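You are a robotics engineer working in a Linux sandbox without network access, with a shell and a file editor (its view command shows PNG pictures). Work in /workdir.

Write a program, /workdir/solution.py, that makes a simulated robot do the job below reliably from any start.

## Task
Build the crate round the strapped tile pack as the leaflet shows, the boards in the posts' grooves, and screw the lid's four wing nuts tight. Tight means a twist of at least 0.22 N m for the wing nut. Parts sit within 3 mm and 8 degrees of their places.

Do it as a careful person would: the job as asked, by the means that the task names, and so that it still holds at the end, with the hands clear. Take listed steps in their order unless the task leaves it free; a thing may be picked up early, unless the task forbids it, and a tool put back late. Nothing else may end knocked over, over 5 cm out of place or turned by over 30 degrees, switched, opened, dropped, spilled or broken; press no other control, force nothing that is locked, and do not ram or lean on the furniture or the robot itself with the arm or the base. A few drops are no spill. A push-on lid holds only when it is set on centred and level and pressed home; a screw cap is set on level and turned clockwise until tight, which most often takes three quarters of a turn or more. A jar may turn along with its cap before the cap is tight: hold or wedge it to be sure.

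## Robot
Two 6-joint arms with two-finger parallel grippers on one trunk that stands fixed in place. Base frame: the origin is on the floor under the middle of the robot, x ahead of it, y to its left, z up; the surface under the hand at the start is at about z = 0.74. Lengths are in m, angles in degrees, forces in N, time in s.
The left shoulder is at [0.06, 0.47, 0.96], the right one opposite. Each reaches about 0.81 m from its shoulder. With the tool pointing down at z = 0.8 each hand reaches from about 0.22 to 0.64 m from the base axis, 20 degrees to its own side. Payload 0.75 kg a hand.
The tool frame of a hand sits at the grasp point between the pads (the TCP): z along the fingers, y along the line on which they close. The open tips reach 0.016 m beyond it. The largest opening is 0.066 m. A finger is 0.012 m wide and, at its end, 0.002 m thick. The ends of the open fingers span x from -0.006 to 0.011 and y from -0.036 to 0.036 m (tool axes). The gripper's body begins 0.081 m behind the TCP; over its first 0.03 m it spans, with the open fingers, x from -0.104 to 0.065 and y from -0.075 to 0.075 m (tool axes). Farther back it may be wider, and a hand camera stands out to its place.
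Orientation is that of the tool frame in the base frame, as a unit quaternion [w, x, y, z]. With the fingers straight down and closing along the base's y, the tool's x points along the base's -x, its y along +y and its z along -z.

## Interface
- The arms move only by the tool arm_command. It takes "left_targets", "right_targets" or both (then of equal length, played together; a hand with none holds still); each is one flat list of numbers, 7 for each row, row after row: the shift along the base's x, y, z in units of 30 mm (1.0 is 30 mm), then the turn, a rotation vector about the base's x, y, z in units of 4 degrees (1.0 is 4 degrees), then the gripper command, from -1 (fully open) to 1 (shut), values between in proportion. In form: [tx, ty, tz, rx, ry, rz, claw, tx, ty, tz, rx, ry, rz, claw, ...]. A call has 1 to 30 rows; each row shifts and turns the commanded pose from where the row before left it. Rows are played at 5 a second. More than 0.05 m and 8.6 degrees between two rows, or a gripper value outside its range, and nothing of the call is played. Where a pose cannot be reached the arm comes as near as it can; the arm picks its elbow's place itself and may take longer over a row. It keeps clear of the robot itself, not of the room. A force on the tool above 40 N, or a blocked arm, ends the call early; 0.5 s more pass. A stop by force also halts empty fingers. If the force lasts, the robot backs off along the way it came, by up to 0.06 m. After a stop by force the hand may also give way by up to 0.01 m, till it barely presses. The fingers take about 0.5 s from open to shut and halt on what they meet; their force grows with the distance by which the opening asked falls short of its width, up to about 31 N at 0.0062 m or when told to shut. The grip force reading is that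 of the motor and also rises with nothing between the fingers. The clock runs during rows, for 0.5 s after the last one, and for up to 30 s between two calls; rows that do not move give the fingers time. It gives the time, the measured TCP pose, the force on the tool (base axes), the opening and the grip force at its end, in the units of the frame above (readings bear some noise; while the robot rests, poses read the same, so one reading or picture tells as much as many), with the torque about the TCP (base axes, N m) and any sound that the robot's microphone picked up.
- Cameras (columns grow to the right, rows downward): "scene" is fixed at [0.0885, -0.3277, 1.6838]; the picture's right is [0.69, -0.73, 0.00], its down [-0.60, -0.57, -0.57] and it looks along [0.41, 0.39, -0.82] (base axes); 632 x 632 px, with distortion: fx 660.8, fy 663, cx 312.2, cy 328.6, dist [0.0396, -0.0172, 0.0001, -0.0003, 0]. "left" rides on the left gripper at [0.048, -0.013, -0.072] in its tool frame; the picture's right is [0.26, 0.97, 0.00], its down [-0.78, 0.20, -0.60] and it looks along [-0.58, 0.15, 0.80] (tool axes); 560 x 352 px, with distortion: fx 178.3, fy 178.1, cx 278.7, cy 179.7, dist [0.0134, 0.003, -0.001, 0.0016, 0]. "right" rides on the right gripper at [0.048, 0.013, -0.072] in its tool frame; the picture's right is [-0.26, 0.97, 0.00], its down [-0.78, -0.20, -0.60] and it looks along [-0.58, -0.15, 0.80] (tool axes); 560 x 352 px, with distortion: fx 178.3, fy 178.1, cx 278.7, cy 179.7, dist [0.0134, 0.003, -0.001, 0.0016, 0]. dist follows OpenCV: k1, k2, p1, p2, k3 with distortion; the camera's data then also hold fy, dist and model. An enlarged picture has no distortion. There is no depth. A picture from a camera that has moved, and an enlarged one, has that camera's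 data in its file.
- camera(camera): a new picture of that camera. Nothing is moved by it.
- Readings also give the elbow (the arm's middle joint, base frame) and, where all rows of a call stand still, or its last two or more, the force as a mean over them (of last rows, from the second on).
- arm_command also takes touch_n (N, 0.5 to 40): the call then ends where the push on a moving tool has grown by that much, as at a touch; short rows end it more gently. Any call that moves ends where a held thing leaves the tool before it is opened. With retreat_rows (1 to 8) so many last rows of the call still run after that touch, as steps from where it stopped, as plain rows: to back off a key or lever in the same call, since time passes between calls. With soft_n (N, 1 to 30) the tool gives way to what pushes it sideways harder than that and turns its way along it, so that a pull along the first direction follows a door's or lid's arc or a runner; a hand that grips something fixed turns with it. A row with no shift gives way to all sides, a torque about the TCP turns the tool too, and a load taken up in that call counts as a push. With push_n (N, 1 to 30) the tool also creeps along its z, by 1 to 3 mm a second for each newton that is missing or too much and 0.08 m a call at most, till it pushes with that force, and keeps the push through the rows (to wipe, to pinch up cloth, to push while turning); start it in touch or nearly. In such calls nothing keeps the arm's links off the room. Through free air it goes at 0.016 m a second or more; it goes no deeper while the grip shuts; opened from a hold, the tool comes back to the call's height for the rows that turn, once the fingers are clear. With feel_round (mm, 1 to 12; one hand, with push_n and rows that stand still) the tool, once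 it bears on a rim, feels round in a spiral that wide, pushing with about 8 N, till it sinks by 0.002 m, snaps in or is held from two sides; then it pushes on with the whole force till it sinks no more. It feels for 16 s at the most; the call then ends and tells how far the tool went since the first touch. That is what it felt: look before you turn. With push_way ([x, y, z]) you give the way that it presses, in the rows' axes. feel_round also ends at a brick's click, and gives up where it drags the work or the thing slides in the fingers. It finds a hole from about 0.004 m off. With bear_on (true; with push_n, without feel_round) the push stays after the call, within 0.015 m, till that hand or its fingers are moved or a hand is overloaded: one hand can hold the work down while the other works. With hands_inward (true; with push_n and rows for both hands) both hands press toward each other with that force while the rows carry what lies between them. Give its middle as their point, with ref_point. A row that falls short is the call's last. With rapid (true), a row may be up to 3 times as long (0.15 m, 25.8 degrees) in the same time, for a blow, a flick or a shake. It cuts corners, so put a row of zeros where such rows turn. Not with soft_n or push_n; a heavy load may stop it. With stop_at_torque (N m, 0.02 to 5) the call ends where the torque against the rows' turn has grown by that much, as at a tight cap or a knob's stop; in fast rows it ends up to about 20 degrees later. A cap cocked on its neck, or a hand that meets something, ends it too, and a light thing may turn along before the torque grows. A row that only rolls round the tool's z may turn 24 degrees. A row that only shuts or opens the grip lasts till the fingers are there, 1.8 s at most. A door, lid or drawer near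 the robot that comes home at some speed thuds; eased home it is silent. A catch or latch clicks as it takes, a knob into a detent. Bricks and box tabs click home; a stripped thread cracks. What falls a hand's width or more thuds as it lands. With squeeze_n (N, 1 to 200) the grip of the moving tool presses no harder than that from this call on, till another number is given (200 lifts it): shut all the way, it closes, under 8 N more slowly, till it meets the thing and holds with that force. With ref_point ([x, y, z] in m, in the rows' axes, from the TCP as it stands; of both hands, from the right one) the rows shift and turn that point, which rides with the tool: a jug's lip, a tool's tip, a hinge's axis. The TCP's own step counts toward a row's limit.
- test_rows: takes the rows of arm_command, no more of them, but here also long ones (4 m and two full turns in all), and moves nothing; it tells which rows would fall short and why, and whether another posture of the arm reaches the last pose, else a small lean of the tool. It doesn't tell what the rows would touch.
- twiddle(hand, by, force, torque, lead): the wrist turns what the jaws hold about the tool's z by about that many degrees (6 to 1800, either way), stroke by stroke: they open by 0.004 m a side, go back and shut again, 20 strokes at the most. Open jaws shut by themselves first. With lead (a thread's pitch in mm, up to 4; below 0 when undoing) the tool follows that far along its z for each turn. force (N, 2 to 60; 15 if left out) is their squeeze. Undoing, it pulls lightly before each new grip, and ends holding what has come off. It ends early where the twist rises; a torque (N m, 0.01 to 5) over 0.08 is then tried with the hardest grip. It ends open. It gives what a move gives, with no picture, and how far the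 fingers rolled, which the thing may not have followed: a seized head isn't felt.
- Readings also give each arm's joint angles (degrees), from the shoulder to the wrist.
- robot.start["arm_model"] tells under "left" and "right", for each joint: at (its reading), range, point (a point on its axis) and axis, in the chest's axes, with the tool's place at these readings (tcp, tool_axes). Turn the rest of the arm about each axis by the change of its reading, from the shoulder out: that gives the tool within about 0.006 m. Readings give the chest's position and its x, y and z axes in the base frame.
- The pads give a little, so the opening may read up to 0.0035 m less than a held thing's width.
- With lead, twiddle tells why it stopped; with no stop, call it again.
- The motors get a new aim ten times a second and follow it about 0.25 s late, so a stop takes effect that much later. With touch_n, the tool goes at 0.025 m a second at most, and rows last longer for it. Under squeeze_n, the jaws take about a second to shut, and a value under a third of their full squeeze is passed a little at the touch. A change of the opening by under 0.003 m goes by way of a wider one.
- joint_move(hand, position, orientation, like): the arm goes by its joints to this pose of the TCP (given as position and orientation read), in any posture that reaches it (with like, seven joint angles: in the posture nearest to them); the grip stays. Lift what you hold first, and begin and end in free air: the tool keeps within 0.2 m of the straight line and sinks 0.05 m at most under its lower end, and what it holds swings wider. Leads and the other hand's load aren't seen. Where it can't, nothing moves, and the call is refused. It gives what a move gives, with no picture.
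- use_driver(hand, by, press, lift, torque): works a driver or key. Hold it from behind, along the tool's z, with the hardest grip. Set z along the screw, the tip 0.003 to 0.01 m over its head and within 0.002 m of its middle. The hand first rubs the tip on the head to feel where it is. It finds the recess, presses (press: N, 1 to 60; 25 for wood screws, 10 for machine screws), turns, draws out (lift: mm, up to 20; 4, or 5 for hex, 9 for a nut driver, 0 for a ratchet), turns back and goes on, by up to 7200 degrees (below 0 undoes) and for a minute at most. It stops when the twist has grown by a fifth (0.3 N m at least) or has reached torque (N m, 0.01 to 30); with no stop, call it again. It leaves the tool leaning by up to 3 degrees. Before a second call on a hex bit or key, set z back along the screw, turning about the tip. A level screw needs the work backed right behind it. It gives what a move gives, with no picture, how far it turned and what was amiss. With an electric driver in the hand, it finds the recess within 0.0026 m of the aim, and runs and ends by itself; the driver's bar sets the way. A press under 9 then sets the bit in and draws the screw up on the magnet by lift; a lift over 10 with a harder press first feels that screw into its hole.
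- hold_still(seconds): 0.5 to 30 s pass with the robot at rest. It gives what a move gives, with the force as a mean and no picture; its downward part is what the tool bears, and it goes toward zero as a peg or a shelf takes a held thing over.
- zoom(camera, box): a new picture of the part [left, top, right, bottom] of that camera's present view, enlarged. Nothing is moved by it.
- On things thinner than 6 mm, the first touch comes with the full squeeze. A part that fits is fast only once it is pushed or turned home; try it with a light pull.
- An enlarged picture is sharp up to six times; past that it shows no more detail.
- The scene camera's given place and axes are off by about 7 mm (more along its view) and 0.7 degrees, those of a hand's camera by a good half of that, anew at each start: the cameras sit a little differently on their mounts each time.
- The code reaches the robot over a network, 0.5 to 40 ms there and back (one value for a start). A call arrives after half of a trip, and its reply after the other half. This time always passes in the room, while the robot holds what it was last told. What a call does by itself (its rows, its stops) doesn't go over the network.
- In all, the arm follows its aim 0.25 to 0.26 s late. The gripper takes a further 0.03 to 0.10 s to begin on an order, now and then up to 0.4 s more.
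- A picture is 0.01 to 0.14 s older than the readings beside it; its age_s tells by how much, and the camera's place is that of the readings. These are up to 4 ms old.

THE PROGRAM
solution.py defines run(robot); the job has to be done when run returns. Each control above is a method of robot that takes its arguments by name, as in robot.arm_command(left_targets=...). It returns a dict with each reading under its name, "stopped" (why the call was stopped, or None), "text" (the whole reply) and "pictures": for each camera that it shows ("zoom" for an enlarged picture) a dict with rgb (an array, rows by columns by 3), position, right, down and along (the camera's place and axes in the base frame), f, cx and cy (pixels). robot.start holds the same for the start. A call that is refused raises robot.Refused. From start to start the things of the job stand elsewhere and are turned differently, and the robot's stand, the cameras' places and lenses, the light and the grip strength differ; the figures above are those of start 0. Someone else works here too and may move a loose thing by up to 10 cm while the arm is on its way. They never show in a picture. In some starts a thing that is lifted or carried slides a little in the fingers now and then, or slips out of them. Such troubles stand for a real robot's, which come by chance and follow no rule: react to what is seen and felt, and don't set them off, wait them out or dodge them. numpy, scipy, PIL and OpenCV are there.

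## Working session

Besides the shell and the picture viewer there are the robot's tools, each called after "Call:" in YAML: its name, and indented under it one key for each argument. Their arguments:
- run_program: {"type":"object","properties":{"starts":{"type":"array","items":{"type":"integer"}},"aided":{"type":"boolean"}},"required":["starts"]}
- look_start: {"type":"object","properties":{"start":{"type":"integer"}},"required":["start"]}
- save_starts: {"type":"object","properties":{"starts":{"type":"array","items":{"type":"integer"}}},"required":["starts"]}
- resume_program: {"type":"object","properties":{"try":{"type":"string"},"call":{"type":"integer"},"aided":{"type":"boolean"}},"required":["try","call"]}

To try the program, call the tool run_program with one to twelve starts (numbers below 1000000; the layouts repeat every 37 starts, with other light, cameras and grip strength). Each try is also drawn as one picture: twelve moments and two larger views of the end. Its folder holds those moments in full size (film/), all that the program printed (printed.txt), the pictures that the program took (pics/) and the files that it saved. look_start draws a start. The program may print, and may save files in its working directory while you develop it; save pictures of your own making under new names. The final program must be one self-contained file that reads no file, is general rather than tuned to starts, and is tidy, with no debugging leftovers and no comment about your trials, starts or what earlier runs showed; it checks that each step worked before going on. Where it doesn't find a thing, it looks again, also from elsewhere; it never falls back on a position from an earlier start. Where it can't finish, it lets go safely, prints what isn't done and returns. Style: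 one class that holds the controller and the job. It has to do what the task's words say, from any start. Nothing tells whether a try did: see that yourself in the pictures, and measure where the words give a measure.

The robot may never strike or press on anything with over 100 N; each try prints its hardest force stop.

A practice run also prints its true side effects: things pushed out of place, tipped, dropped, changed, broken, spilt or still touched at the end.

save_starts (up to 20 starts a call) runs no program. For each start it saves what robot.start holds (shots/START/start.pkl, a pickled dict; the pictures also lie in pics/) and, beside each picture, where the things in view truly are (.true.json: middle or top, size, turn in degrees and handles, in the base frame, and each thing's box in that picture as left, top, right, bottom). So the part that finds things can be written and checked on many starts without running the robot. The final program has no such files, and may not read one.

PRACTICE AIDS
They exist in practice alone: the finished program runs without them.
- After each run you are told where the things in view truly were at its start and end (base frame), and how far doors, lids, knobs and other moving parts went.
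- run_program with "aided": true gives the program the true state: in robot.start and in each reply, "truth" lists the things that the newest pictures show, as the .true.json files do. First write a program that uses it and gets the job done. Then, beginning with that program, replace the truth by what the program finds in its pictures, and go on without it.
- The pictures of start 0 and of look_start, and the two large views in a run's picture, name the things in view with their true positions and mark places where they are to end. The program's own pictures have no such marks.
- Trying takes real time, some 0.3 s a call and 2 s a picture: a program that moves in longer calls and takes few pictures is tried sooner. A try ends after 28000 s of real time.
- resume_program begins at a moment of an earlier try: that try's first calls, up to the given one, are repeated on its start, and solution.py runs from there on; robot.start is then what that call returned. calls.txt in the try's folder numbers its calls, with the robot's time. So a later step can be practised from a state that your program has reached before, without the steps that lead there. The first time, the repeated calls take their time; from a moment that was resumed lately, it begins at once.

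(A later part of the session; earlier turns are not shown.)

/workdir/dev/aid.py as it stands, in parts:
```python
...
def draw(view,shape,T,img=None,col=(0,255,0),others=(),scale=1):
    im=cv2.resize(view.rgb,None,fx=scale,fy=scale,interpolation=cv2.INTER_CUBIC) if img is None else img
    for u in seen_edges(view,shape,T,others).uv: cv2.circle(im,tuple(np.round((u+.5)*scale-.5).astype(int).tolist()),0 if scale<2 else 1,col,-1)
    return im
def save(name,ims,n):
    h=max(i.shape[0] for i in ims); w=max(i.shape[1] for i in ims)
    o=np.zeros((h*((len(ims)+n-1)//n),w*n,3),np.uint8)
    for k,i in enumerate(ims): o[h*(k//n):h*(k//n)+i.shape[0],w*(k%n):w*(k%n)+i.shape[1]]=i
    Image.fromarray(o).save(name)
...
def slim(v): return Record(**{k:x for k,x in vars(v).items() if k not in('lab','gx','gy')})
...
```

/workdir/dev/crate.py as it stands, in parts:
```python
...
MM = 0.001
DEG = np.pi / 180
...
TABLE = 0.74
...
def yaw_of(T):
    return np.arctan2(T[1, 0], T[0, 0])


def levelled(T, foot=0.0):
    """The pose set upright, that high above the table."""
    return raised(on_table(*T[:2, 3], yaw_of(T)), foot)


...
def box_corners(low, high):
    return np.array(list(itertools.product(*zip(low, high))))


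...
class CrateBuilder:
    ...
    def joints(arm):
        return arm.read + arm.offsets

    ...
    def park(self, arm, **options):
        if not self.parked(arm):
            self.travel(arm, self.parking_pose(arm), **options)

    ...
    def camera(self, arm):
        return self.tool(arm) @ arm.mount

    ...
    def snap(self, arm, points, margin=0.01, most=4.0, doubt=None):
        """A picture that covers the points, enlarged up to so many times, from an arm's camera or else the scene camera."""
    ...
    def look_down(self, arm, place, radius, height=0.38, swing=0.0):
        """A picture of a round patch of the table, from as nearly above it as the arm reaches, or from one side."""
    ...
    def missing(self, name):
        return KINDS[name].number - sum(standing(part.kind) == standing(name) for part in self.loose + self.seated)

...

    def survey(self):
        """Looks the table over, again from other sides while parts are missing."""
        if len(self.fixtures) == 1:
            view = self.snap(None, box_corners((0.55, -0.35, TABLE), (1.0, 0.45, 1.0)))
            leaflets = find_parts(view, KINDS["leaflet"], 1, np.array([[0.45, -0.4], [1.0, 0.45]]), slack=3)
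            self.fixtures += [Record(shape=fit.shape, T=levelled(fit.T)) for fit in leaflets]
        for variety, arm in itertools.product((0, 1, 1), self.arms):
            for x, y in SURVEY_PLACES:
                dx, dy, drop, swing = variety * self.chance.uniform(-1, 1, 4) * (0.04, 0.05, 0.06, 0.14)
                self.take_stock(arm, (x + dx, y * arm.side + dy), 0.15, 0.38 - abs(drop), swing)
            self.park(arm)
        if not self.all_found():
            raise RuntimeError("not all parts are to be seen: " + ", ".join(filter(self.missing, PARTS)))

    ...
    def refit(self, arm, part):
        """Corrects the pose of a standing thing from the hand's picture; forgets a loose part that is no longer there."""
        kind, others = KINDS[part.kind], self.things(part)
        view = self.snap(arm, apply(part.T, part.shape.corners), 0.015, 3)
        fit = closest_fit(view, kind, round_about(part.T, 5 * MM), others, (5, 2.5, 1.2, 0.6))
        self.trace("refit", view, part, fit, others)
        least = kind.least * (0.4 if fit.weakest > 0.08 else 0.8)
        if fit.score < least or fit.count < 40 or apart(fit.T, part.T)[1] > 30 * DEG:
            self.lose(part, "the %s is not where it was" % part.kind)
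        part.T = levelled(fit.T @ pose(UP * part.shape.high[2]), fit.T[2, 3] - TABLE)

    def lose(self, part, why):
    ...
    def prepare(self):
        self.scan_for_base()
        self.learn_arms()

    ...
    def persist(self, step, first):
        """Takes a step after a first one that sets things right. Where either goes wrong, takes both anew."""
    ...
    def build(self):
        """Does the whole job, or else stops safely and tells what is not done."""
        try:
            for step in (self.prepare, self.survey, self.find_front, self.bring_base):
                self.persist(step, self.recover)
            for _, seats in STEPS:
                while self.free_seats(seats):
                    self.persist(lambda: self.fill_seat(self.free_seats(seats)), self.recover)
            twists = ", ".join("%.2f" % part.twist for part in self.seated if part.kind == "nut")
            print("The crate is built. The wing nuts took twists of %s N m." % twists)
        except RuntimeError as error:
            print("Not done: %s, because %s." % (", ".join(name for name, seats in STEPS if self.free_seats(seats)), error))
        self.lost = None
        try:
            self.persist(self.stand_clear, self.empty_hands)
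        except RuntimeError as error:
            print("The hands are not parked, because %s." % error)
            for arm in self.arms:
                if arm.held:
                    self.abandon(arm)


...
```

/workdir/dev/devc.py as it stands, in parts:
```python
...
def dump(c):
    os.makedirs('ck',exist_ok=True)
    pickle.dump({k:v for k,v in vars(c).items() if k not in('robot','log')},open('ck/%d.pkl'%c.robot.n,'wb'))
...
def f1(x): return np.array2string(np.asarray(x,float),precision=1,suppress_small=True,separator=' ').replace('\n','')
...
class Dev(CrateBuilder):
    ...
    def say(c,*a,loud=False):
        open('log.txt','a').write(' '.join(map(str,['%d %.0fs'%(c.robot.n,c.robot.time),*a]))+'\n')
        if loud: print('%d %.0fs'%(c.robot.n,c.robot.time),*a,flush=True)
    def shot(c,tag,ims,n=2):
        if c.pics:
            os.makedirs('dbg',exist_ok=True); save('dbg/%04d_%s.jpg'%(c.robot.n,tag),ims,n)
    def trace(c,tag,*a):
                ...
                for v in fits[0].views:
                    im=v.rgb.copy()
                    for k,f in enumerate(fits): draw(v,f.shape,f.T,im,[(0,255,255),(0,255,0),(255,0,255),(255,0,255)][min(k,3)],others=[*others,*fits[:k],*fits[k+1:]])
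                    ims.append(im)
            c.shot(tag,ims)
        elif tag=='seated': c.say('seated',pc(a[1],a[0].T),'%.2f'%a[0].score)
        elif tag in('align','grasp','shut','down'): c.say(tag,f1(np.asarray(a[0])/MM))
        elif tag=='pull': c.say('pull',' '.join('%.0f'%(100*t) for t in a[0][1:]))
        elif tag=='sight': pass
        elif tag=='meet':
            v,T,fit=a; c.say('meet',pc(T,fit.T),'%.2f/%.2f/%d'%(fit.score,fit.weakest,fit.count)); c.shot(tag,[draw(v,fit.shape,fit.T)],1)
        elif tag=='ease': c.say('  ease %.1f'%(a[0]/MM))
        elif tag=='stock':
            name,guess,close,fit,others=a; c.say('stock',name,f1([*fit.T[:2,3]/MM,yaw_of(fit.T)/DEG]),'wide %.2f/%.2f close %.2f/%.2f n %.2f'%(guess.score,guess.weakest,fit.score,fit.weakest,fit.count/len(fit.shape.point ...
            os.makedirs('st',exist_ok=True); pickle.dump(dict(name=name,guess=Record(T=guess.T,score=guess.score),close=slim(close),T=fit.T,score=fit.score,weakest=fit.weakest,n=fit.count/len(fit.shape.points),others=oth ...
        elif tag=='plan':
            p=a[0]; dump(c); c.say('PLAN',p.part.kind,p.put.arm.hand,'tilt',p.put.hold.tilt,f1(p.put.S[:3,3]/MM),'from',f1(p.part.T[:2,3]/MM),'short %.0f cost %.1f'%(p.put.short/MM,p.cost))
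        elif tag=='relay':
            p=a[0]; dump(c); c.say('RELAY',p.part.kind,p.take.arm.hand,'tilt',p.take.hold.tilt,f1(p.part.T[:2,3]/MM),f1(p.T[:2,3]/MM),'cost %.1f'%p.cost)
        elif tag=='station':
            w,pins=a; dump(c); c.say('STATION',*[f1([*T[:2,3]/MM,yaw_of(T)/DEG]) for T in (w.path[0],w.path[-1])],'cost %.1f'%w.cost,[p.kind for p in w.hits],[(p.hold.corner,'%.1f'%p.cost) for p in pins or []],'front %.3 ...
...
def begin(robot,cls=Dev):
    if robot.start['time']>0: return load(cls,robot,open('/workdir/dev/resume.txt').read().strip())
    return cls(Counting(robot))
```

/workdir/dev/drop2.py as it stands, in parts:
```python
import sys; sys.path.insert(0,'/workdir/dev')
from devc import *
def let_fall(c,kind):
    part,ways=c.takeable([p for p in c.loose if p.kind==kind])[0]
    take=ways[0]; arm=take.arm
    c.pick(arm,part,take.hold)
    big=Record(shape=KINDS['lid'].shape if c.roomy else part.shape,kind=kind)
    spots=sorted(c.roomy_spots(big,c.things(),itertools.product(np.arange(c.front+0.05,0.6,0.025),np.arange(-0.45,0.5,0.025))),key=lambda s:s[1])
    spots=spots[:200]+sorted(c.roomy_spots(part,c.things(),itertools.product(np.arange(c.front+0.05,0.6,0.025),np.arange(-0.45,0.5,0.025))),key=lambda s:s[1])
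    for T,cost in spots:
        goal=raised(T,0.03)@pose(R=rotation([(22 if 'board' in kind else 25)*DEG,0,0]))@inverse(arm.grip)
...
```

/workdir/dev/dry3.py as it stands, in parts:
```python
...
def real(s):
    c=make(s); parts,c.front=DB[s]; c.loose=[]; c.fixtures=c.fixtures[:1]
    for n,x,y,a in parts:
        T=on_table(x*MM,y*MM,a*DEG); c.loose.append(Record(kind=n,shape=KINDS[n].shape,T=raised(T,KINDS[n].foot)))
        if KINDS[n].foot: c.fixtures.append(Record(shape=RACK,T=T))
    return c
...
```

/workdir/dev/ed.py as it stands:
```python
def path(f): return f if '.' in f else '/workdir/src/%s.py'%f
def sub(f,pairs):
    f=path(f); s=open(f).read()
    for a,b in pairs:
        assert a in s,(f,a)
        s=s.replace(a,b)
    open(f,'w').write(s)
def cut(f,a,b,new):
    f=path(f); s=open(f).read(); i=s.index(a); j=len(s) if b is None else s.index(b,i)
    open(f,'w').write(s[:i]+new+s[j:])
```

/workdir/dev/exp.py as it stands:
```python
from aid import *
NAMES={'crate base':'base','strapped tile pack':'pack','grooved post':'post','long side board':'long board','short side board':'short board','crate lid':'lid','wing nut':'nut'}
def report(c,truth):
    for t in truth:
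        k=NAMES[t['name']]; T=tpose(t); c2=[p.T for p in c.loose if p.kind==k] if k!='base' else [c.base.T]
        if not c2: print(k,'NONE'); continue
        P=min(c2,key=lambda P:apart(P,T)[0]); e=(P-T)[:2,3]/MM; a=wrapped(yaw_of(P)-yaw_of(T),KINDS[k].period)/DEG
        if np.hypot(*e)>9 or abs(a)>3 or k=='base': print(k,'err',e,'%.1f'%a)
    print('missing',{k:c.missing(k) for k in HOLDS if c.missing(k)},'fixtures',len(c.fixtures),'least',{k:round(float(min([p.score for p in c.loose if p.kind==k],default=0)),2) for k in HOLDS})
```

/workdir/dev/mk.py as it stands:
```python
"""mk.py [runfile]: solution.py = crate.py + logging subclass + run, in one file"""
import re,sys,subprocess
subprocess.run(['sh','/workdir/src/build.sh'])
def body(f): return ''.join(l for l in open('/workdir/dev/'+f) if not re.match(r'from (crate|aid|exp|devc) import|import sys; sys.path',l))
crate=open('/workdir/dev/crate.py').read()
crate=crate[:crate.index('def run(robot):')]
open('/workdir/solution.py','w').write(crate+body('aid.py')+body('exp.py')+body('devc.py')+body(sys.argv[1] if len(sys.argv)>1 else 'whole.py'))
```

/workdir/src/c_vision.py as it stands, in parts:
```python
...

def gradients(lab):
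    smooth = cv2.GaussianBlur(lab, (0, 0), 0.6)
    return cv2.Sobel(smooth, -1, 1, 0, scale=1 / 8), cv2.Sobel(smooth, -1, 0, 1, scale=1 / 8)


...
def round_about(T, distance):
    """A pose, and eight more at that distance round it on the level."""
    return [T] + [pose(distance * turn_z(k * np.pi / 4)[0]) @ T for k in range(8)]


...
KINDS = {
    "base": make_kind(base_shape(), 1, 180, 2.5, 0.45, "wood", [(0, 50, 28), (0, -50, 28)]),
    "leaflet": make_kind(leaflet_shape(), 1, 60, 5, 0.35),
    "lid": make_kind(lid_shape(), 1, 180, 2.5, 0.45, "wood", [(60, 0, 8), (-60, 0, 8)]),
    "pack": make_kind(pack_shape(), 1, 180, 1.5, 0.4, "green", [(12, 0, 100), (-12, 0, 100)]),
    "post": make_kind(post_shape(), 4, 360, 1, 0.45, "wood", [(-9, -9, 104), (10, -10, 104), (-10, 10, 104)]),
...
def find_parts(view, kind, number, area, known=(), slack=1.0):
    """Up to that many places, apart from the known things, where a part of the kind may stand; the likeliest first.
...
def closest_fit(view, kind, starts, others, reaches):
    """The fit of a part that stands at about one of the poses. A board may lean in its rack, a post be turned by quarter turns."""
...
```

```bash
cd /workdir/dev; python3 - <<'E'
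from ed import *
sub('f_look',[('''    def survey(self):
        """Looks the table over, again from other sides while parts are missing."""
        if len(self.fixtures) == 1:
            view = self.snap(None, box_corners((0.55, -0.35, TABLE), (1.0, 0.45, 1.0)))
            leaflets = find_parts(view, KINDS["leaflet"], 1, np.array([[0.45, -0.4], [1.0, 0.45]]), slack=3)
            self.fixtures += [Record(shape=fit.shape, T=levelled(fit.T)) for fit in leaflets]
''','''    def find_leaflet(self):
        """Finds the leaflet, which the hands have to keep off, with their cameras or else with the less exact scene camera."""
        area, kind = np.array([[0.45, -0.4], [1.0, 0.45]]), KINDS["leaflet"]
        for arm in (*self.arms, None):
            view = self.look_down(arm, (1.0, 0.03), 0.5, 0.42) if arm else self.snap(None, box_corners((0.55, -0.35, TABLE), (1.0, 0.45, 1.0)))
            fits = find_parts(view, kind, 1, area, slack=1 if arm else 3) if view else []
            self.trace("leaflet", arm, view, fits)
            if arm:
                self.park(arm)
            if fits and fits[0].score > kind.least:
                self.fixtures.append(Record(shape=kind.shape, T=levelled(fits[0].T)))
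                return

    def survey(self):
        """Looks the table over, again from other sides while parts are missing."""
''')])
sub('h_job',[('(self.prepare, self.survey,','(self.prepare, self.find_leaflet, self.survey,')])
sub('g_handle',[('''        fit = closest_fit(view, kind, round_about(part.T, 5 * MM), others, (5, 2.5, 1.2, 0.6))
        self.trace("refit", view, part, fit, others)
        least = kind.least * (0.4 if fit.weakest > 0.08 else 0.8)
''','''        fit = closest_fit(view, kind, round_about(part.T, 5 * MM), others, (5, 2.5, 1.2, 0.6))
        if part.kind == "nut" and fit.score < kind.least:
            pale = closest_fit(contrasted(view), kind, round_about(part.T, 5 * MM), others, (5, 2.5, 1.2, 0.6))
            fit = pale if pale.score > kind.least and pale.weakest > 0.15 else fit
        self.trace("refit", view, part, fit, others)
        least = kind.least * (0.4 if fit.weakest > 0.08 else 0.8)
''')])
sub('c_vision',[('''def gradients(lab):''','''def contrasted(view):
    """The view with its faint edges brought out, for a bare metal part that mirrors the table's colour."""
    return Record(**{**vars(view), "gx": 3 * view.gx, "gy": 3 * view.gy})


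def gradients(lab):''')])
sub('/workdir/dev/devc.py',[('''        elif tag=='sight': pass
''','''        elif tag=='sight': pass
        elif tag=='leaflet':
            arm,v,fits=a; c.say('leaflet',arm and arm.hand,v is not None,[f1([*f.T[:3,3]/MM,yaw_of(f.T)/DEG])+' %.2f/%.2f/%d'%(f.score,f.weakest,f.count) for f in fits],loud=True)
            if v is not None: c.shot(tag,[draw(v,fits[0].shape,fits[0].T) if fits else v.rgb],1); pickle.dump(slim(v),open('leaf%d.pkl'%c.robot.n,'wb'))
''')])
open('leaf.py','w').write('''import sys; sys.path.insert(0,'/workdir/dev')
from devc import *
def run(robot):
    c=begin(robot); c.persist(c.prepare,c.recover); KINDS['leaflet'].least=0.35
    find=c.fixtures.append
    for arm in (*c.arms,None):
        view = c.look_down(arm, (1.0, 0.03), 0.5, 0.42) if arm else c.snap(None, box_corners((0.55, -0.35, TABLE), (1.0, 0.45, 1.0)))
        c.trace('leaflet',arm,view,find_parts(view, KINDS['leaflet'], 1, np.array([[0.45, -0.4], [1.0, 0.45]]), slack=1 if arm else 3) if view else [])
        if arm: c.park(arm)
''')
E
python3 mk.py leaf.py; python3 - <<'E'
from dry3 import *
c=real(2); c.__class__=Dry2; c.out=[]; c.minq=99; c.minroom=1; c.prepare(); c.snap=lambda arm,*a,**k: (c.camera(arm)[:3,3],c.joints(arm)/DEG)
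for arm in c.arms: print(c.look_down(arm,(1.0,0.03),0.5,0.42)); c.park(arm)
E
```

```text
(array([0.51, 0.26, 1.19]), array([-23.51,  21.13,  49.8 ,  -1.18,  65.95,   1.63]))
(array([ 0.51, -0.23,  1.19]), array([26.48, 22.1 , 48.52,  1.17, 65.27, -1.59]))
```

Call:
run_program:
  starts: [261,234,141,112,216,124,251,147,188,236]

```text
start 261: the program ran to its end; ended at 85 s after 52 calls; force stops 0; side effects: none; picture: runs/060_start261/film.png
truly, at the start (base frame, m): crate base middle [0.513, 0.061, 0.815], turned 171.0 degrees; strapped tile pack middle [0.555, 0.365, 0.79], turned 17.0 degrees; grooved post middle [0.353, 0.069, 0.792], turned 60.0 degrees; grooved post middle [0.429, 0.456, 0.792], turned -100.0 degrees; grooved post middle [0.275, 0.117, 0.792], turned -154.0 degrees; grooved post middle [0.403, 0.276, 0.792], turned -116.0 degrees; long side board middle [0.464, 0.244, 0.774], turned -93.0 degrees; long side board middle [0.504, 0.242, 0.774], turned -93.0 degrees; long side board middle [0.544, 0.24, 0.774], turned -93.0 degrees; long side board middle [0.584, 0.238, 0.774], turned -93.0 degrees; short side board middle [0.34, -0.269, 0.774], turned 7.0 degrees; short side board middle [0.336, -0.229, 0.774], turned 7.0 degrees; short side board middle [0.331, -0.189, 0.774], turned 7.0 degrees; short side board middle [0.326, -0.15, 0.774], turned 7.0 degrees; crate lid middle [0.483, -0.151, 0.756], turned 94.0 degrees; wing nut middle [0.254, -0.203, 0.75], turned 103.0 degrees
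truly, at the end (base frame, m): crate base middle [0.513, 0.061, 0.815], turned 171.0 degrees; strapped tile pack middle [0.555, 0.365, 0.79], turned 17.0 degrees; grooved post middle [0.353, 0.069, 0.792], turned 60.0 degrees; grooved post middle [0.429, 0.456, 0.792], turned -100.0 degrees; grooved post middle [0.275, 0.117, 0.792], turned -154.0 degrees; grooved post middle [0.403, 0.276, 0.792], turned -116.0 degrees; long side board middle [0.464, 0.244, 0.774], turned -93.0 degrees; long side board middle [0.504, 0.242, 0.774], turned -93.0 degrees; long side board middle [0.544, 0.24, 0.774], turned -93.0 degrees; long side board middle [0.584, 0.238, 0.774], turned -93.0 degrees; short side board middle [0.34, -0.269, 0.774], turned 7.0 degrees; short side board middle [0.336, -0.229, 0.774], turned 7.0 degrees; short side board middle [0.331, -0.189, 0.774], turned 7.0 degrees; short side board middle [0.326, -0.15, 0.774], turned 7.0 degrees; crate lid middle [0.483, -0.151, 0.756], turned 94.0 degrees; wing nut middle [0.254, -0.203, 0.75], turned 103.0 degrees
47 75s leaflet left True ['[660.9 -25.3 746.8   5.2] 0.61/0.00/233']
50 82s leaflet right True ['[662.1 -14.2 747.7   5.4] 0.59/0.00/220']
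52 85s leaflet None True ['[642.4 -45.  746.6   4.9] 0.67/0.00/255']

start 234: the program ran to its end; ended at 91 s after 53 calls; force stops 0; side effects: none; picture: runs/060_start234/film.png
truly, at the start (base frame, m): crate base middle [0.37, 0.118, 0.815], turned 148.0 degrees; strapped tile pack middle [0.406, 0.474, 0.79], turned -30.0 degrees; grooved post middle [0.279, 0.336, 0.792], turned 93.0 degrees; grooved post middle [0.662, 0.362, 0.792], turned 84.0 degrees; grooved post middle [0.546, 0.12, 0.792], turned -59.0 degrees; grooved post middle [0.277, 0.543, 0.792], turned -81.0 degrees; long side board middle [0.356, 0.322, 0.774], turned -85.0 degrees; long side board middle [0.395, 0.326, 0.774], turned -85.0 degrees; long side board middle [0.435, 0.329, 0.774], turned -85.0 degrees; long side board middle [0.475, 0.333, 0.774], turned -85.0 degrees; short side board middle [0.303, -0.235, 0.774], turned 0.0 degrees; short side board middle [0.302, -0.195, 0.774], turned 0.0 degrees; short side board middle [0.302, -0.155, 0.774], turned 0.0 degrees; short side board middle [0.302, -0.115, 0.774], turned 0.0 degrees; crate lid middle [0.471, -0.162, 0.756], turned -93.0 degrees; wing nut middle [0.29, -0.411, 0.75], turned -14.0 degrees
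truly, at the end (base frame, m): crate base middle [0.37, 0.118, 0.815], turned 148.0 degrees; strapped tile pack middle [0.406, 0.474, 0.79], turned -30.0 degrees; grooved post middle [0.279, 0.336, 0.792], turned 93.0 degrees; grooved post middle [0.662, 0.362, 0.792], turned 84.0 degrees; grooved post middle [0.546, 0.12, 0.792], turned -59.0 degrees; grooved post middle [0.277, 0.543, 0.792], turned -81.0 degrees; long side board middle [0.356, 0.322, 0.774], turned -85.0 degrees; long side board middle [0.395, 0.326, 0.774], turned -85.0 degrees; long side board middle [0.435, 0.329, 0.774], turned -85.0 degrees; long side board middle [0.475, 0.333, 0.774], turned -85.0 degrees; short side board middle [0.303, -0.235, 0.774], turned 0.0 degrees; short side board middle [0.302, -0.195, 0.774], turned 0.0 degrees; short side board middle [0.302, -0.155, 0.774], turned 0.0 degrees; short side board middle [0.302, -0.115, 0.774], turned 0.0 degrees; crate lid middle [0.471, -0.162, 0.756], turned -93.0 degrees; wing nut middle [0.29, -0.411, 0.75], turned -14.0 degrees
48 81s leaflet left True ['[674.3  91.9 744.3 -12.7] 0.59/0.00/223']
51 87s leaflet right True ['[679.3 115.9 741.2 -14.1] 0.55/0.00/220']
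53 91s leaflet None True ['[701.1  74.7 747.4 -10.9] 0.34/0.00/146']

start 141: the program ran to its end; ended at 89 s after 54 calls; force stops 0; side effects: none; picture: runs/060_start141/film.png
truly, at the start (base frame, m): crate base middle [0.573, -0.012, 0.815], turned -80.0 degrees; strapped tile pack middle [0.594, 0.428, 0.79], turned 23.0 degrees; grooved post middle [0.356, 0.191, 0.792], turned 10.0 degrees; grooved post middle [0.303, 0.046, 0.792], turned 86.0 degrees; grooved post middle [0.432, 0.119, 0.792], turned 2.0 degrees; grooved post middle [0.429, 0.45, 0.792], turned -174.0 degrees; long side board middle [0.573, 0.238, 0.774], turned -72.0 degrees; long side board middle [0.611, 0.25, 0.774], turned -72.0 degrees; long side board middle [0.649, 0.263, 0.774], turned -72.0 degrees; long side board middle [0.687, 0.275, 0.774], turned -72.0 degrees; short side board middle [0.361, -0.322, 0.774], turned 2.0 degrees; short side board middle [0.36, -0.282, 0.774], turned 2.0 degrees; short side board middle [0.358, -0.242, 0.774], turned 2.0 degrees; short side board middle [0.357, -0.202, 0.774], turned 2.0 degrees; crate lid middle [0.516, -0.315, 0.756], turned 94.0 degrees; wing nut middle [0.626, -0.172, 0.75], turned -124.0 degrees
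truly, at the end (base frame, m): crate base middle [0.573, -0.012, 0.815], turned -80.0 degrees; strapped tile pack middle [0.594, 0.428, 0.79], turned 23.0 degrees; grooved post middle [0.356, 0.191, 0.792], turned 10.0 degrees; grooved post middle [0.432, 0.119, 0.792], turned 2.0 degrees; grooved post middle [0.429, 0.45, 0.792], turned -174.0 degrees; long side board middle [0.573, 0.238, 0.774], turned -72.0 degrees; long side board middle [0.611, 0.25, 0.774], turned -72.0 degrees; long side board middle [0.649, 0.263, 0.774], turned -72.0 degrees; long side board middle [0.687, 0.275, 0.774], turned -72.0 degrees; short side board middle [0.361, -0.322, 0.774], turned 2.0 degrees; short side board middle [0.36, -0.282, 0.774], turned 2.0 degrees; short side board middle [0.358, -0.242, 0.774], turned 2.0 degrees; short side board middle [0.357, -0.202, 0.774], turned 2.0 degrees; crate lid middle [0.516, -0.315, 0.756], turned 94.0 degrees; wing nut middle [0.626, -0.172, 0.75], turned -124.0 degrees; wing nut middle [0.572, -0.473, 0.75], turned 177.0 degrees
49 79s leaflet left True ['[754.4  23.4 746.2   2.4] 0.65/0.00/267']
52 85s leaflet right True ['[753.6  25.8 745.8   2.4] 0.67/0.00/256']
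54 89s leaflet None True ['[780.5  20.8 745.9   1.5] 0.63/0.00/231']

start 112: the program ran to its end; ended at 86 s after 52 calls; force stops 0; side effects: none; picture: runs/060_start112/film.png
truly, at the start (base frame, m): crate base middle [0.324, 0.136, 0.815], turned -166.0 degrees; strapped tile pack middle [0.514, 0.493, 0.79], turned 8.0 degrees; grooved post middle [0.636, 0.379, 0.792], turned 47.0 degrees; grooved post middle [0.483, 0.117, 0.792], turned -117.0 degrees; grooved post middle [0.575, 0.407, 0.792], turned 120.0 degrees; grooved post middle [0.36, 0.355, 0.792], turned 12.0 degrees; long side board middle [0.424, 0.331, 0.774], turned -110.0 degrees; long side board middle [0.462, 0.317, 0.774], turned -110.0 degrees; long side board middle [0.499, 0.304, 0.774], turned -110.0 degrees; long side board middle [0.537, 0.29, 0.774], turned -110.0 degrees; short side board middle [0.272, -0.179, 0.774], turned -12.0 degrees; short side board middle [0.28, -0.139, 0.774], turned -12.0 degrees; short side board middle [0.288, -0.1, 0.774], turned -12.0 degrees; short side board middle [0.296, -0.061, 0.774], turned -12.0 degrees; crate lid middle [0.579, -0.32, 0.756], turned -8.0 degrees; wing nut middle [0.513, -0.177, 0.75], turned 19.0 degrees
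truly, at the end (base frame, m): crate base middle [0.324, 0.136, 0.815], turned -166.0 degrees; strapped tile pack middle [0.514, 0.493, 0.79], turned 8.0 degrees; grooved post middle [0.636, 0.379, 0.792], turned 47.0 degrees; grooved post middle [0.483, 0.117, 0.792], turned -117.0 degrees; grooved post middle [0.575, 0.407, 0.792], turned 120.0 degrees; grooved post middle [0.36, 0.355, 0.792], turned 12.0 degrees; long side board middle [0.424, 0.331, 0.774], turned -110.0 degrees; long side board middle [0.462, 0.317, 0.774], turned -110.0 degrees; long side board middle [0.499, 0.304, 0.774], turned -110.0 degrees; long side board middle [0.537, 0.29, 0.774], turned -110.0 degrees; short side board middle [0.272, -0.179, 0.774], turned -12.0 degrees; short side board middle [0.28, -0.139, 0.774], turned -12.0 degrees; short side board middle [0.288, -0.1, 0.774], turned -12.0 degrees; short side board middle [0.296, -0.061, 0.774], turned -12.0 degrees; crate lid middle [0.579, -0.32, 0.756], turned -8.0 degrees; wing nut middle [0.513, -0.177, 0.75], turned 19.0 degrees
47 76s leaflet left True ['[773.1 -70.4 743.    0.1] 0.33/0.00/275']
50 82s leaflet right True ['[641.5 180.6 738.5   0.1] 0.39/0.00/235']
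52 86s leaflet None True ['[580.3 101.7 740.7  -0.1] 0.58/0.00/210']

start 216: the program ran to its end; ended at 90 s after 53 calls; force stops 0; side effects: none; picture: runs/060_start216/film.png
truly, at the start (base frame, m): crate base middle [0.508, 0.002, 0.815], turned 80.0 degrees; strapped tile pack middle [0.593, 0.374, 0.79], turned -32.0 degrees; grooved post middle [0.349, -0.026, 0.792], turned -178.0 degrees; grooved post middle [0.301, 0.091, 0.792], turned 150.0 degrees; grooved post middle [0.314, 0.414, 0.792], turned -87.0 degrees; grooved post middle [0.429, 0.446, 0.792], turned 63.0 degrees; long side board middle [0.356, 0.228, 0.774], turned -73.0 degrees; long side board middle [0.394, 0.24, 0.774], turned -73.0 degrees; long side board middle [0.432, 0.252, 0.774], turned -73.0 degrees; long side board middle [0.471, 0.264, 0.774], turned -73.0 degrees; short side board middle [0.296, -0.269, 0.774], turned 4.0 degrees; short side board middle [0.293, -0.229, 0.774], turned 4.0 degrees; short side board middle [0.29, -0.189, 0.774], turned 4.0 degrees; short side board middle [0.287, -0.149, 0.774], turned 4.0 degrees; crate lid middle [0.443, -0.233, 0.756], turned -88.0 degrees; wing nut middle [0.322, -0.375, 0.75], turned -70.0 degrees
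truly, at the end (base frame, m): crate base middle [0.508, 0.002, 0.815], turned 80.0 degrees; strapped tile pack middle [0.593, 0.374, 0.79], turned -32.0 degrees; grooved post middle [0.349, -0.026, 0.792], turned -178.0 degrees; grooved post middle [0.301, 0.091, 0.792], turned 150.0 degrees; grooved post middle [0.314, 0.414, 0.792], turned -87.0 degrees; grooved post middle [0.429, 0.446, 0.792], turned 63.0 degrees; long side board middle [0.356, 0.228, 0.774], turned -73.0 degrees; long side board middle [0.394, 0.24, 0.774], turned -73.0 degrees; long side board middle [0.432, 0.252, 0.774], turned -73.0 degrees; long side board middle [0.471, 0.264, 0.774], turned -73.0 degrees; short side board middle [0.296, -0.269, 0.774], turned 4.0 degrees; short side board middle [0.293, -0.229, 0.774], turned 4.0 degrees; short side board middle [0.29, -0.189, 0.774], turned 4.0 degrees; short side board middle [0.287, -0.149, 0.774], turned 4.0 degrees; crate lid middle [0.443, -0.233, 0.756], turned -88.0 degrees; wing nut middle [0.322, -0.375, 0.75], turned -70.0 degrees
48 80s leaflet left True ['[664.9 -52.2 744.   -2.5] 0.58/0.00/191']
51 86s leaflet right True ['[664.3 -49.7 745.1  -1.5] 0.74/0.00/220']
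53 90s leaflet None True ['[676.  -90.3 740.7  -2.3] 0.64/0.00/220']

start 124: the program ran to its end; ended at 90 s after 53 calls; force stops 0; side effects: none; picture: runs/060_start124/film.png
truly, at the start (base frame, m): crate base middle [0.329, 0.063, 0.815], turned -2.0 degrees; strapped tile pack middle [0.473, 0.458, 0.79], turned 27.0 degrees; grooved post middle [0.271, 0.513, 0.792], turned 171.0 degrees; grooved post middle [0.544, 0.117, 0.792], turned -75.0 degrees; grooved post middle [0.603, 0.518, 0.792], turned -11.0 degrees; grooved post middle [0.337, 0.328, 0.792], turned 61.0 degrees; long side board middle [0.416, 0.316, 0.774], turned -89.0 degrees; long side board middle [0.456, 0.317, 0.774], turned -89.0 degrees; long side board middle [0.496, 0.318, 0.774], turned -89.0 degrees; long side board middle [0.536, 0.319, 0.774], turned -89.0 degrees; short side board middle [0.291, -0.231, 0.774], turned 4.0 degrees; short side board middle [0.288, -0.191, 0.774], turned 4.0 degrees; short side board middle [0.286, -0.151, 0.774], turned 4.0 degrees; short side board middle [0.283, -0.111, 0.774], turned 4.0 degrees; crate lid middle [0.482, -0.165, 0.756], turned -95.0 degrees; wing nut middle [0.602, -0.218, 0.75], turned -70.0 degrees
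truly, at the end (base frame, m): crate base middle [0.329, 0.063, 0.815], turned -2.0 degrees; strapped tile pack middle [0.473, 0.458, 0.79], turned 27.0 degrees; grooved post middle [0.271, 0.513, 0.792], turned 171.0 degrees; grooved post middle [0.544, 0.117, 0.792], turned -75.0 degrees; grooved post middle [0.603, 0.518, 0.792], turned -11.0 degrees; grooved post middle [0.337, 0.328, 0.792], turned 61.0 degrees; long side board middle [0.416, 0.316, 0.774], turned -89.0 degrees; long side board middle [0.456, 0.317, 0.774], turned -89.0 degrees; long side board middle [0.496, 0.318, 0.774], turned -89.0 degrees; long side board middle [0.536, 0.319, 0.774], turned -89.0 degrees; short side board middle [0.291, -0.231, 0.774], turned 4.0 degrees; short side board middle [0.288, -0.191, 0.774], turned 4.0 degrees; short side board middle [0.286, -0.151, 0.774], turned 4.0 degrees; short side board middle [0.283, -0.111, 0.774], turned 4.0 degrees; crate lid middle [0.482, -0.165, 0.756], turned -95.0 degrees; wing nut middle [0.269, -0.342, 0.75], turned 79.0 degrees
48 80s leaflet left True ['[650.4 204.3 746.8 -11.6] 0.59/0.00/197']
51 86s leaflet right True ['[653.6 211.6 741.7 -12. ] 0.72/0.00/244']
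53 90s leaflet None True ['[631.9 204.7 750.4 -11.4] 0.80/0.00/278']

start 251: the program ran to its end; ended at 84 s after 50 calls; force stops 0; side effects: none; picture: runs/060_start251/film.png
truly, at the start (base frame, m): crate base middle [0.328, -0.117, 0.815], turned 73.0 degrees; strapped tile pack middle [0.459, 0.303, 0.79], turned 8.0 degrees; grooved post middle [0.354, 0.328, 0.792], turned 0.0 degrees; grooved post middle [0.223, 0.165, 0.792], turned -106.0 degrees; grooved post middle [0.383, 0.25, 0.792], turned -169.0 degrees; grooved post middle [0.476, -0.002, 0.792], turned -156.0 degrees; long side board middle [0.299, 0.107, 0.774], turned -81.0 degrees; long side board middle [0.339, 0.113, 0.774], turned -81.0 degrees; long side board middle [0.378, 0.119, 0.774], turned -81.0 degrees; long side board middle [0.418, 0.126, 0.774], turned -81.0 degrees; short side board middle [0.395, -0.408, 0.774], turned 19.0 degrees; short side board middle [0.382, -0.37, 0.774], turned 19.0 degrees; short side board middle [0.369, -0.332, 0.774], turned 19.0 degrees; short side board middle [0.356, -0.294, 0.774], turned 19.0 degrees; crate lid middle [0.576, -0.496, 0.756], turned 88.0 degrees; wing nut middle [0.595, -0.256, 0.75], turned 103.0 degrees
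truly, at the end (base frame, m): crate base middle [0.328, -0.117, 0.815], turned 73.0 degrees; strapped tile pack middle [0.459, 0.303, 0.79], turned 8.0 degrees; grooved post middle [0.354, 0.328, 0.792], turned 0.0 degrees; grooved post middle [0.223, 0.165, 0.792], turned -106.0 degrees; grooved post middle [0.383, 0.25, 0.792], turned -169.0 degrees; grooved post middle [0.476, -0.002, 0.792], turned -156.0 degrees; long side board middle [0.299, 0.107, 0.774], turned -81.0 degrees; long side board middle [0.339, 0.113, 0.774], turned -81.0 degrees; long side board middle [0.378, 0.119, 0.774], turned -81.0 degrees; long side board middle [0.418, 0.126, 0.774], turned -81.0 degrees; short side board middle [0.395, -0.408, 0.774], turned 19.0 degrees; short side board middle [0.382, -0.37, 0.774], turned 19.0 degrees; short side board middle [0.369, -0.332, 0.774], turned 19.0 degrees; short side board middle [0.356, -0.294, 0.774], turned 19.0 degrees; crate lid middle [0.576, -0.496, 0.756], turned 88.0 degrees; wing nut middle [0.595, -0.256, 0.75], turned 103.0 degrees
45 74s leaflet left True ['[ 665.3 -154.6  746.6    2.6] 0.67/0.00/249']
48 81s leaflet right True ['[ 663.2 -152.7  745.4    3. ] 0.80/0.00/200']
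50 84s leaflet None True ['[ 687.3 -139.5  751.1    0.9] 0.71/0.00/316']

start 147: the program ran to its end; ended at 86 s after 52 calls; force stops 0; side effects: none; picture: runs/060_start147/film.png
truly, at the start (base frame, m): crate base middle [0.526, -0.048, 0.815], turned 178.0 degrees; strapped tile pack middle [0.675, 0.414, 0.79], turned -18.0 degrees; grooved post middle [0.554, 0.396, 0.792], turned 87.0 degrees; grooved post middle [0.492, 0.412, 0.792], turned -105.0 degrees; grooved post middle [0.459, 0.22, 0.792], turned -107.0 degrees; grooved post middle [0.437, 0.098, 0.792], turned 162.0 degrees; long side board middle [0.528, 0.155, 0.774], turned -104.0 degrees; long side board middle [0.567, 0.146, 0.774], turned -104.0 degrees; long side board middle [0.606, 0.136, 0.774], turned -104.0 degrees; long side board middle [0.645, 0.127, 0.774], turned -104.0 degrees; short side board middle [0.459, -0.307, 0.774], turned 8.0 degrees; short side board middle [0.454, -0.267, 0.774], turned 8.0 degrees; short side board middle [0.448, -0.228, 0.774], turned 8.0 degrees; short side board middle [0.442, -0.188, 0.774], turned 8.0 degrees; crate lid middle [0.615, -0.245, 0.756], turned -90.0 degrees; wing nut middle [0.502, -0.495, 0.75], turned -130.0 degrees
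truly, at the end (base frame, m): crate base middle [0.526, -0.048, 0.815], turned 178.0 degrees; strapped tile pack middle [0.675, 0.414, 0.79], turned -18.0 degrees; grooved post middle [0.554, 0.396, 0.792], turned 87.0 degrees; grooved post middle [0.492, 0.412, 0.792], turned -105.0 degrees; grooved post middle [0.459, 0.22, 0.792], turned -107.0 degrees; grooved post middle [0.437, 0.098, 0.792], turned 162.0 degrees; long side board middle [0.528, 0.155, 0.774], turned -104.0 degrees; long side board middle [0.567, 0.146, 0.774], turned -104.0 degrees; long side board middle [0.606, 0.136, 0.774], turned -104.0 degrees; long side board middle [0.645, 0.127, 0.774], turned -104.0 degrees; short side board middle [0.459, -0.307, 0.774], turned 8.0 degrees; short side board middle [0.454, -0.267, 0.774], turned 8.0 degrees; short side board middle [0.448, -0.228, 0.774], turned 8.0 degrees; short side board middle [0.442, -0.188, 0.774], turned 8.0 degrees; crate lid middle [0.615, -0.245, 0.756], turned -90.0 degrees; wing nut middle [0.502, -0.495, 0.75], turned -130.0 degrees
47 76s leaflet left True ['[778.9  12.2 744.9  13.7] 0.53/0.00/275']
50 82s leaflet right True ['[776.4  20.  746.4  13.4] 0.67/0.00/301']
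52 86s leaflet None True ['[752.5   7.9 737.7  13.1] 0.87/0.00/328']

start 188: the program ran to its end; ended at 91 s after 55 calls; force stops 0; side effects: none; picture: runs/060_start188/film.png
truly, at the start (base frame, m): crate base middle [0.564, 0.071, 0.815], turned -57.0 degrees; strapped tile pack middle [0.512, 0.395, 0.79], turned -16.0 degrees; grooved post middle [0.331, 0.03, 0.792], turned -122.0 degrees; grooved post middle [0.67, 0.274, 0.792], turned -17.0 degrees; grooved post middle [0.613, 0.466, 0.792], turned 151.0 degrees; grooved post middle [0.761, 0.374, 0.792], turned -89.0 degrees; long side board middle [0.492, 0.283, 0.774], turned -89.0 degrees; long side board middle [0.532, 0.283, 0.774], turned -89.0 degrees; long side board middle [0.572, 0.284, 0.774], turned -89.0 degrees; long side board middle [0.612, 0.285, 0.774], turned -89.0 degrees; short side board middle [0.389, -0.279, 0.774], turned 20.0 degrees; short side board middle [0.375, -0.242, 0.774], turned 20.0 degrees; short side board middle [0.361, -0.204, 0.774], turned 20.0 degrees; short side board middle [0.348, -0.167, 0.774], turned 20.0 degrees; crate lid middle [0.617, -0.219, 0.756], turned 98.0 degrees; wing nut middle [0.399, -0.045, 0.75], turned 144.0 degrees
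truly, at the end (base frame, m): crate base middle [0.564, 0.071, 0.815], turned -57.0 degrees; strapped tile pack middle [0.512, 0.395, 0.79], turned -16.0 degrees; grooved post middle [0.331, 0.03, 0.792], turned -122.0 degrees; grooved post middle [0.67, 0.274, 0.792], turned -17.0 degrees; grooved post middle [0.613, 0.466, 0.792], turned 151.0 degrees; grooved post middle [0.761, 0.374, 0.792], turned -89.0 degrees; long side board middle [0.492, 0.283, 0.774], turned -89.0 degrees; long side board middle [0.532, 0.283, 0.774], turned -89.0 degrees; long side board middle [0.572, 0.284, 0.774], turned -89.0 degrees; long side board middle [0.612, 0.285, 0.774], turned -89.0 degrees; short side board middle [0.389, -0.279, 0.774], turned 20.0 degrees; short side board middle [0.375, -0.242, 0.774], turned 20.0 degrees; short side board middle [0.361, -0.204, 0.774], turned 20.0 degrees; short side board middle [0.348, -0.167, 0.774], turned 20.0 degrees; crate lid middle [0.617, -0.219, 0.756], turned 98.0 degrees; wing nut middle [0.399, -0.045, 0.75], turned 144.0 degrees
50 81s leaflet left True ['[748.6  95.6 746.7  -5.5] 0.56/0.00/274']
53 88s leaflet right True ['[751.1 106.5 743.6  -6. ] 0.59/0.00/271']
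55 91s leaflet None True ['[764.9  88.1 745.1  -5.8] 0.80/0.00/302']

start 236: the program ran to its end; ended at 91 s after 53 calls; force stops 0; side effects: none; picture: runs/060_start236/film.png
truly, at the start (base frame, m): crate base middle [0.556, 0.111, 0.815], turned 94.0 degrees; strapped tile pack middle [0.558, 0.531, 0.79], turned -30.0 degrees; grooved post middle [0.374, 0.357, 0.792], turned -50.0 degrees; grooved post middle [0.429, 0.507, 0.792], turned 178.0 degrees; grooved post middle [0.313, 0.263, 0.792], turned 11.0 degrees; grooved post middle [0.419, 0.68, 0.792], turned 14.0 degrees; long side board middle [0.481, 0.362, 0.774], turned -121.0 degrees; long side board middle [0.515, 0.341, 0.774], turned -121.0 degrees; long side board middle [0.549, 0.321, 0.774], turned -121.0 degrees; long side board middle [0.584, 0.3, 0.774], turned -121.0 degrees; short side board middle [0.297, -0.166, 0.774], turned -23.0 degrees; short side board middle [0.313, -0.13, 0.774], turned -23.0 degrees; short side board middle [0.329, -0.093, 0.774], turned -23.0 degrees; short side board middle [0.344, -0.056, 0.774], turned -23.0 degrees; crate lid middle [0.509, -0.136, 0.756], turned -1.0 degrees; wing nut middle [0.704, -0.268, 0.75], turned -20.0 degrees
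truly, at the end (base frame, m): crate base middle [0.556, 0.111, 0.815], turned 94.0 degrees; strapped tile pack middle [0.558, 0.531, 0.79], turned -30.0 degrees; grooved post middle [0.374, 0.357, 0.792], turned -50.0 degrees; grooved post middle [0.429, 0.507, 0.792], turned 178.0 degrees; grooved post middle [0.313, 0.263, 0.792], turned 11.0 degrees; grooved post middle [0.419, 0.68, 0.792], turned 14.0 degrees; long side board middle [0.481, 0.362, 0.774], turned -121.0 degrees; long side board middle [0.515, 0.341, 0.774], turned -121.0 degrees; long side board middle [0.549, 0.321, 0.774], turned -121.0 degrees; long side board middle [0.584, 0.3, 0.774], turned -121.0 degrees; short side board middle [0.297, -0.166, 0.774], turned -23.0 degrees; short side board middle [0.313, -0.13, 0.774], turned -23.0 degrees; short side board middle [0.329, -0.093, 0.774], turned -23.0 degrees; short side board middle [0.344, -0.056, 0.774], turned -23.0 degrees; crate lid middle [0.509, -0.136, 0.756], turned -1.0 degrees; wing nut middle [0.704, -0.268, 0.75], turned -20.0 degrees
48 81s leaflet left True ['[718.5 221.9 746.2 -11.1] 0.56/0.00/261']
51 88s leaflet right True ['[726.9 232.7 743.1 -10.3] 0.55/0.00/254']
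53 91s leaflet None True ['[697.6 213.5 743.9 -10.6] 0.78/0.00/290']
```

```bash
cd /workdir/dev; python3 - <<'E'
from dry3 import *
ims=[cv2.resize(cv2.imread(f)[...,::-1],(560,352)) for s in (112,234,261) for f in sorted(glob.glob('/workdir/runs/060_start%d/dbg/*leaflet*'%s))]
save('/tmp/a.png',ims,3)
E
grep -n "def slim" -A8 exp.py aid.py
```

```text
aid.py:17:def slim(v): return Record(**{k:x for k,x in vars(v).items() if k not in('lab','gx','gy')})
aid.py-18-def fat(s):
aid.py-19-    v=make_view(dict(rgb=s.rgb,f=s.focal,cx=s.middle[0],cy=s.middle[1]),s.camera); vars(v).update(vars(s)); return v
aid.py-20-def rect(view,T,u0,u1,v0,v1,s=4,grid=10,ax=(0,1),at=0):
aid.py-21-    """plane of frame T spanned by axes ax, third coordinate = at (mm)"""
aid.py-22-    U,V=np.meshgrid(np.arange(u0,u1,1/s),np.arange(v1,v0,-1/s)); P=np.full(U.shape+(3,),float(at)); P[...,ax[0]]=U; P[...,ax[1]]=V
aid.py-23-    uv=pixels(view,apply(inverse(view.camera)@T,P*MM)).astype(np.float32)
aid.py-24-    im=cv2.remap(view.rgb,uv,None,cv2.INTER_CUBIC)
aid.py-25-    if grid:
```

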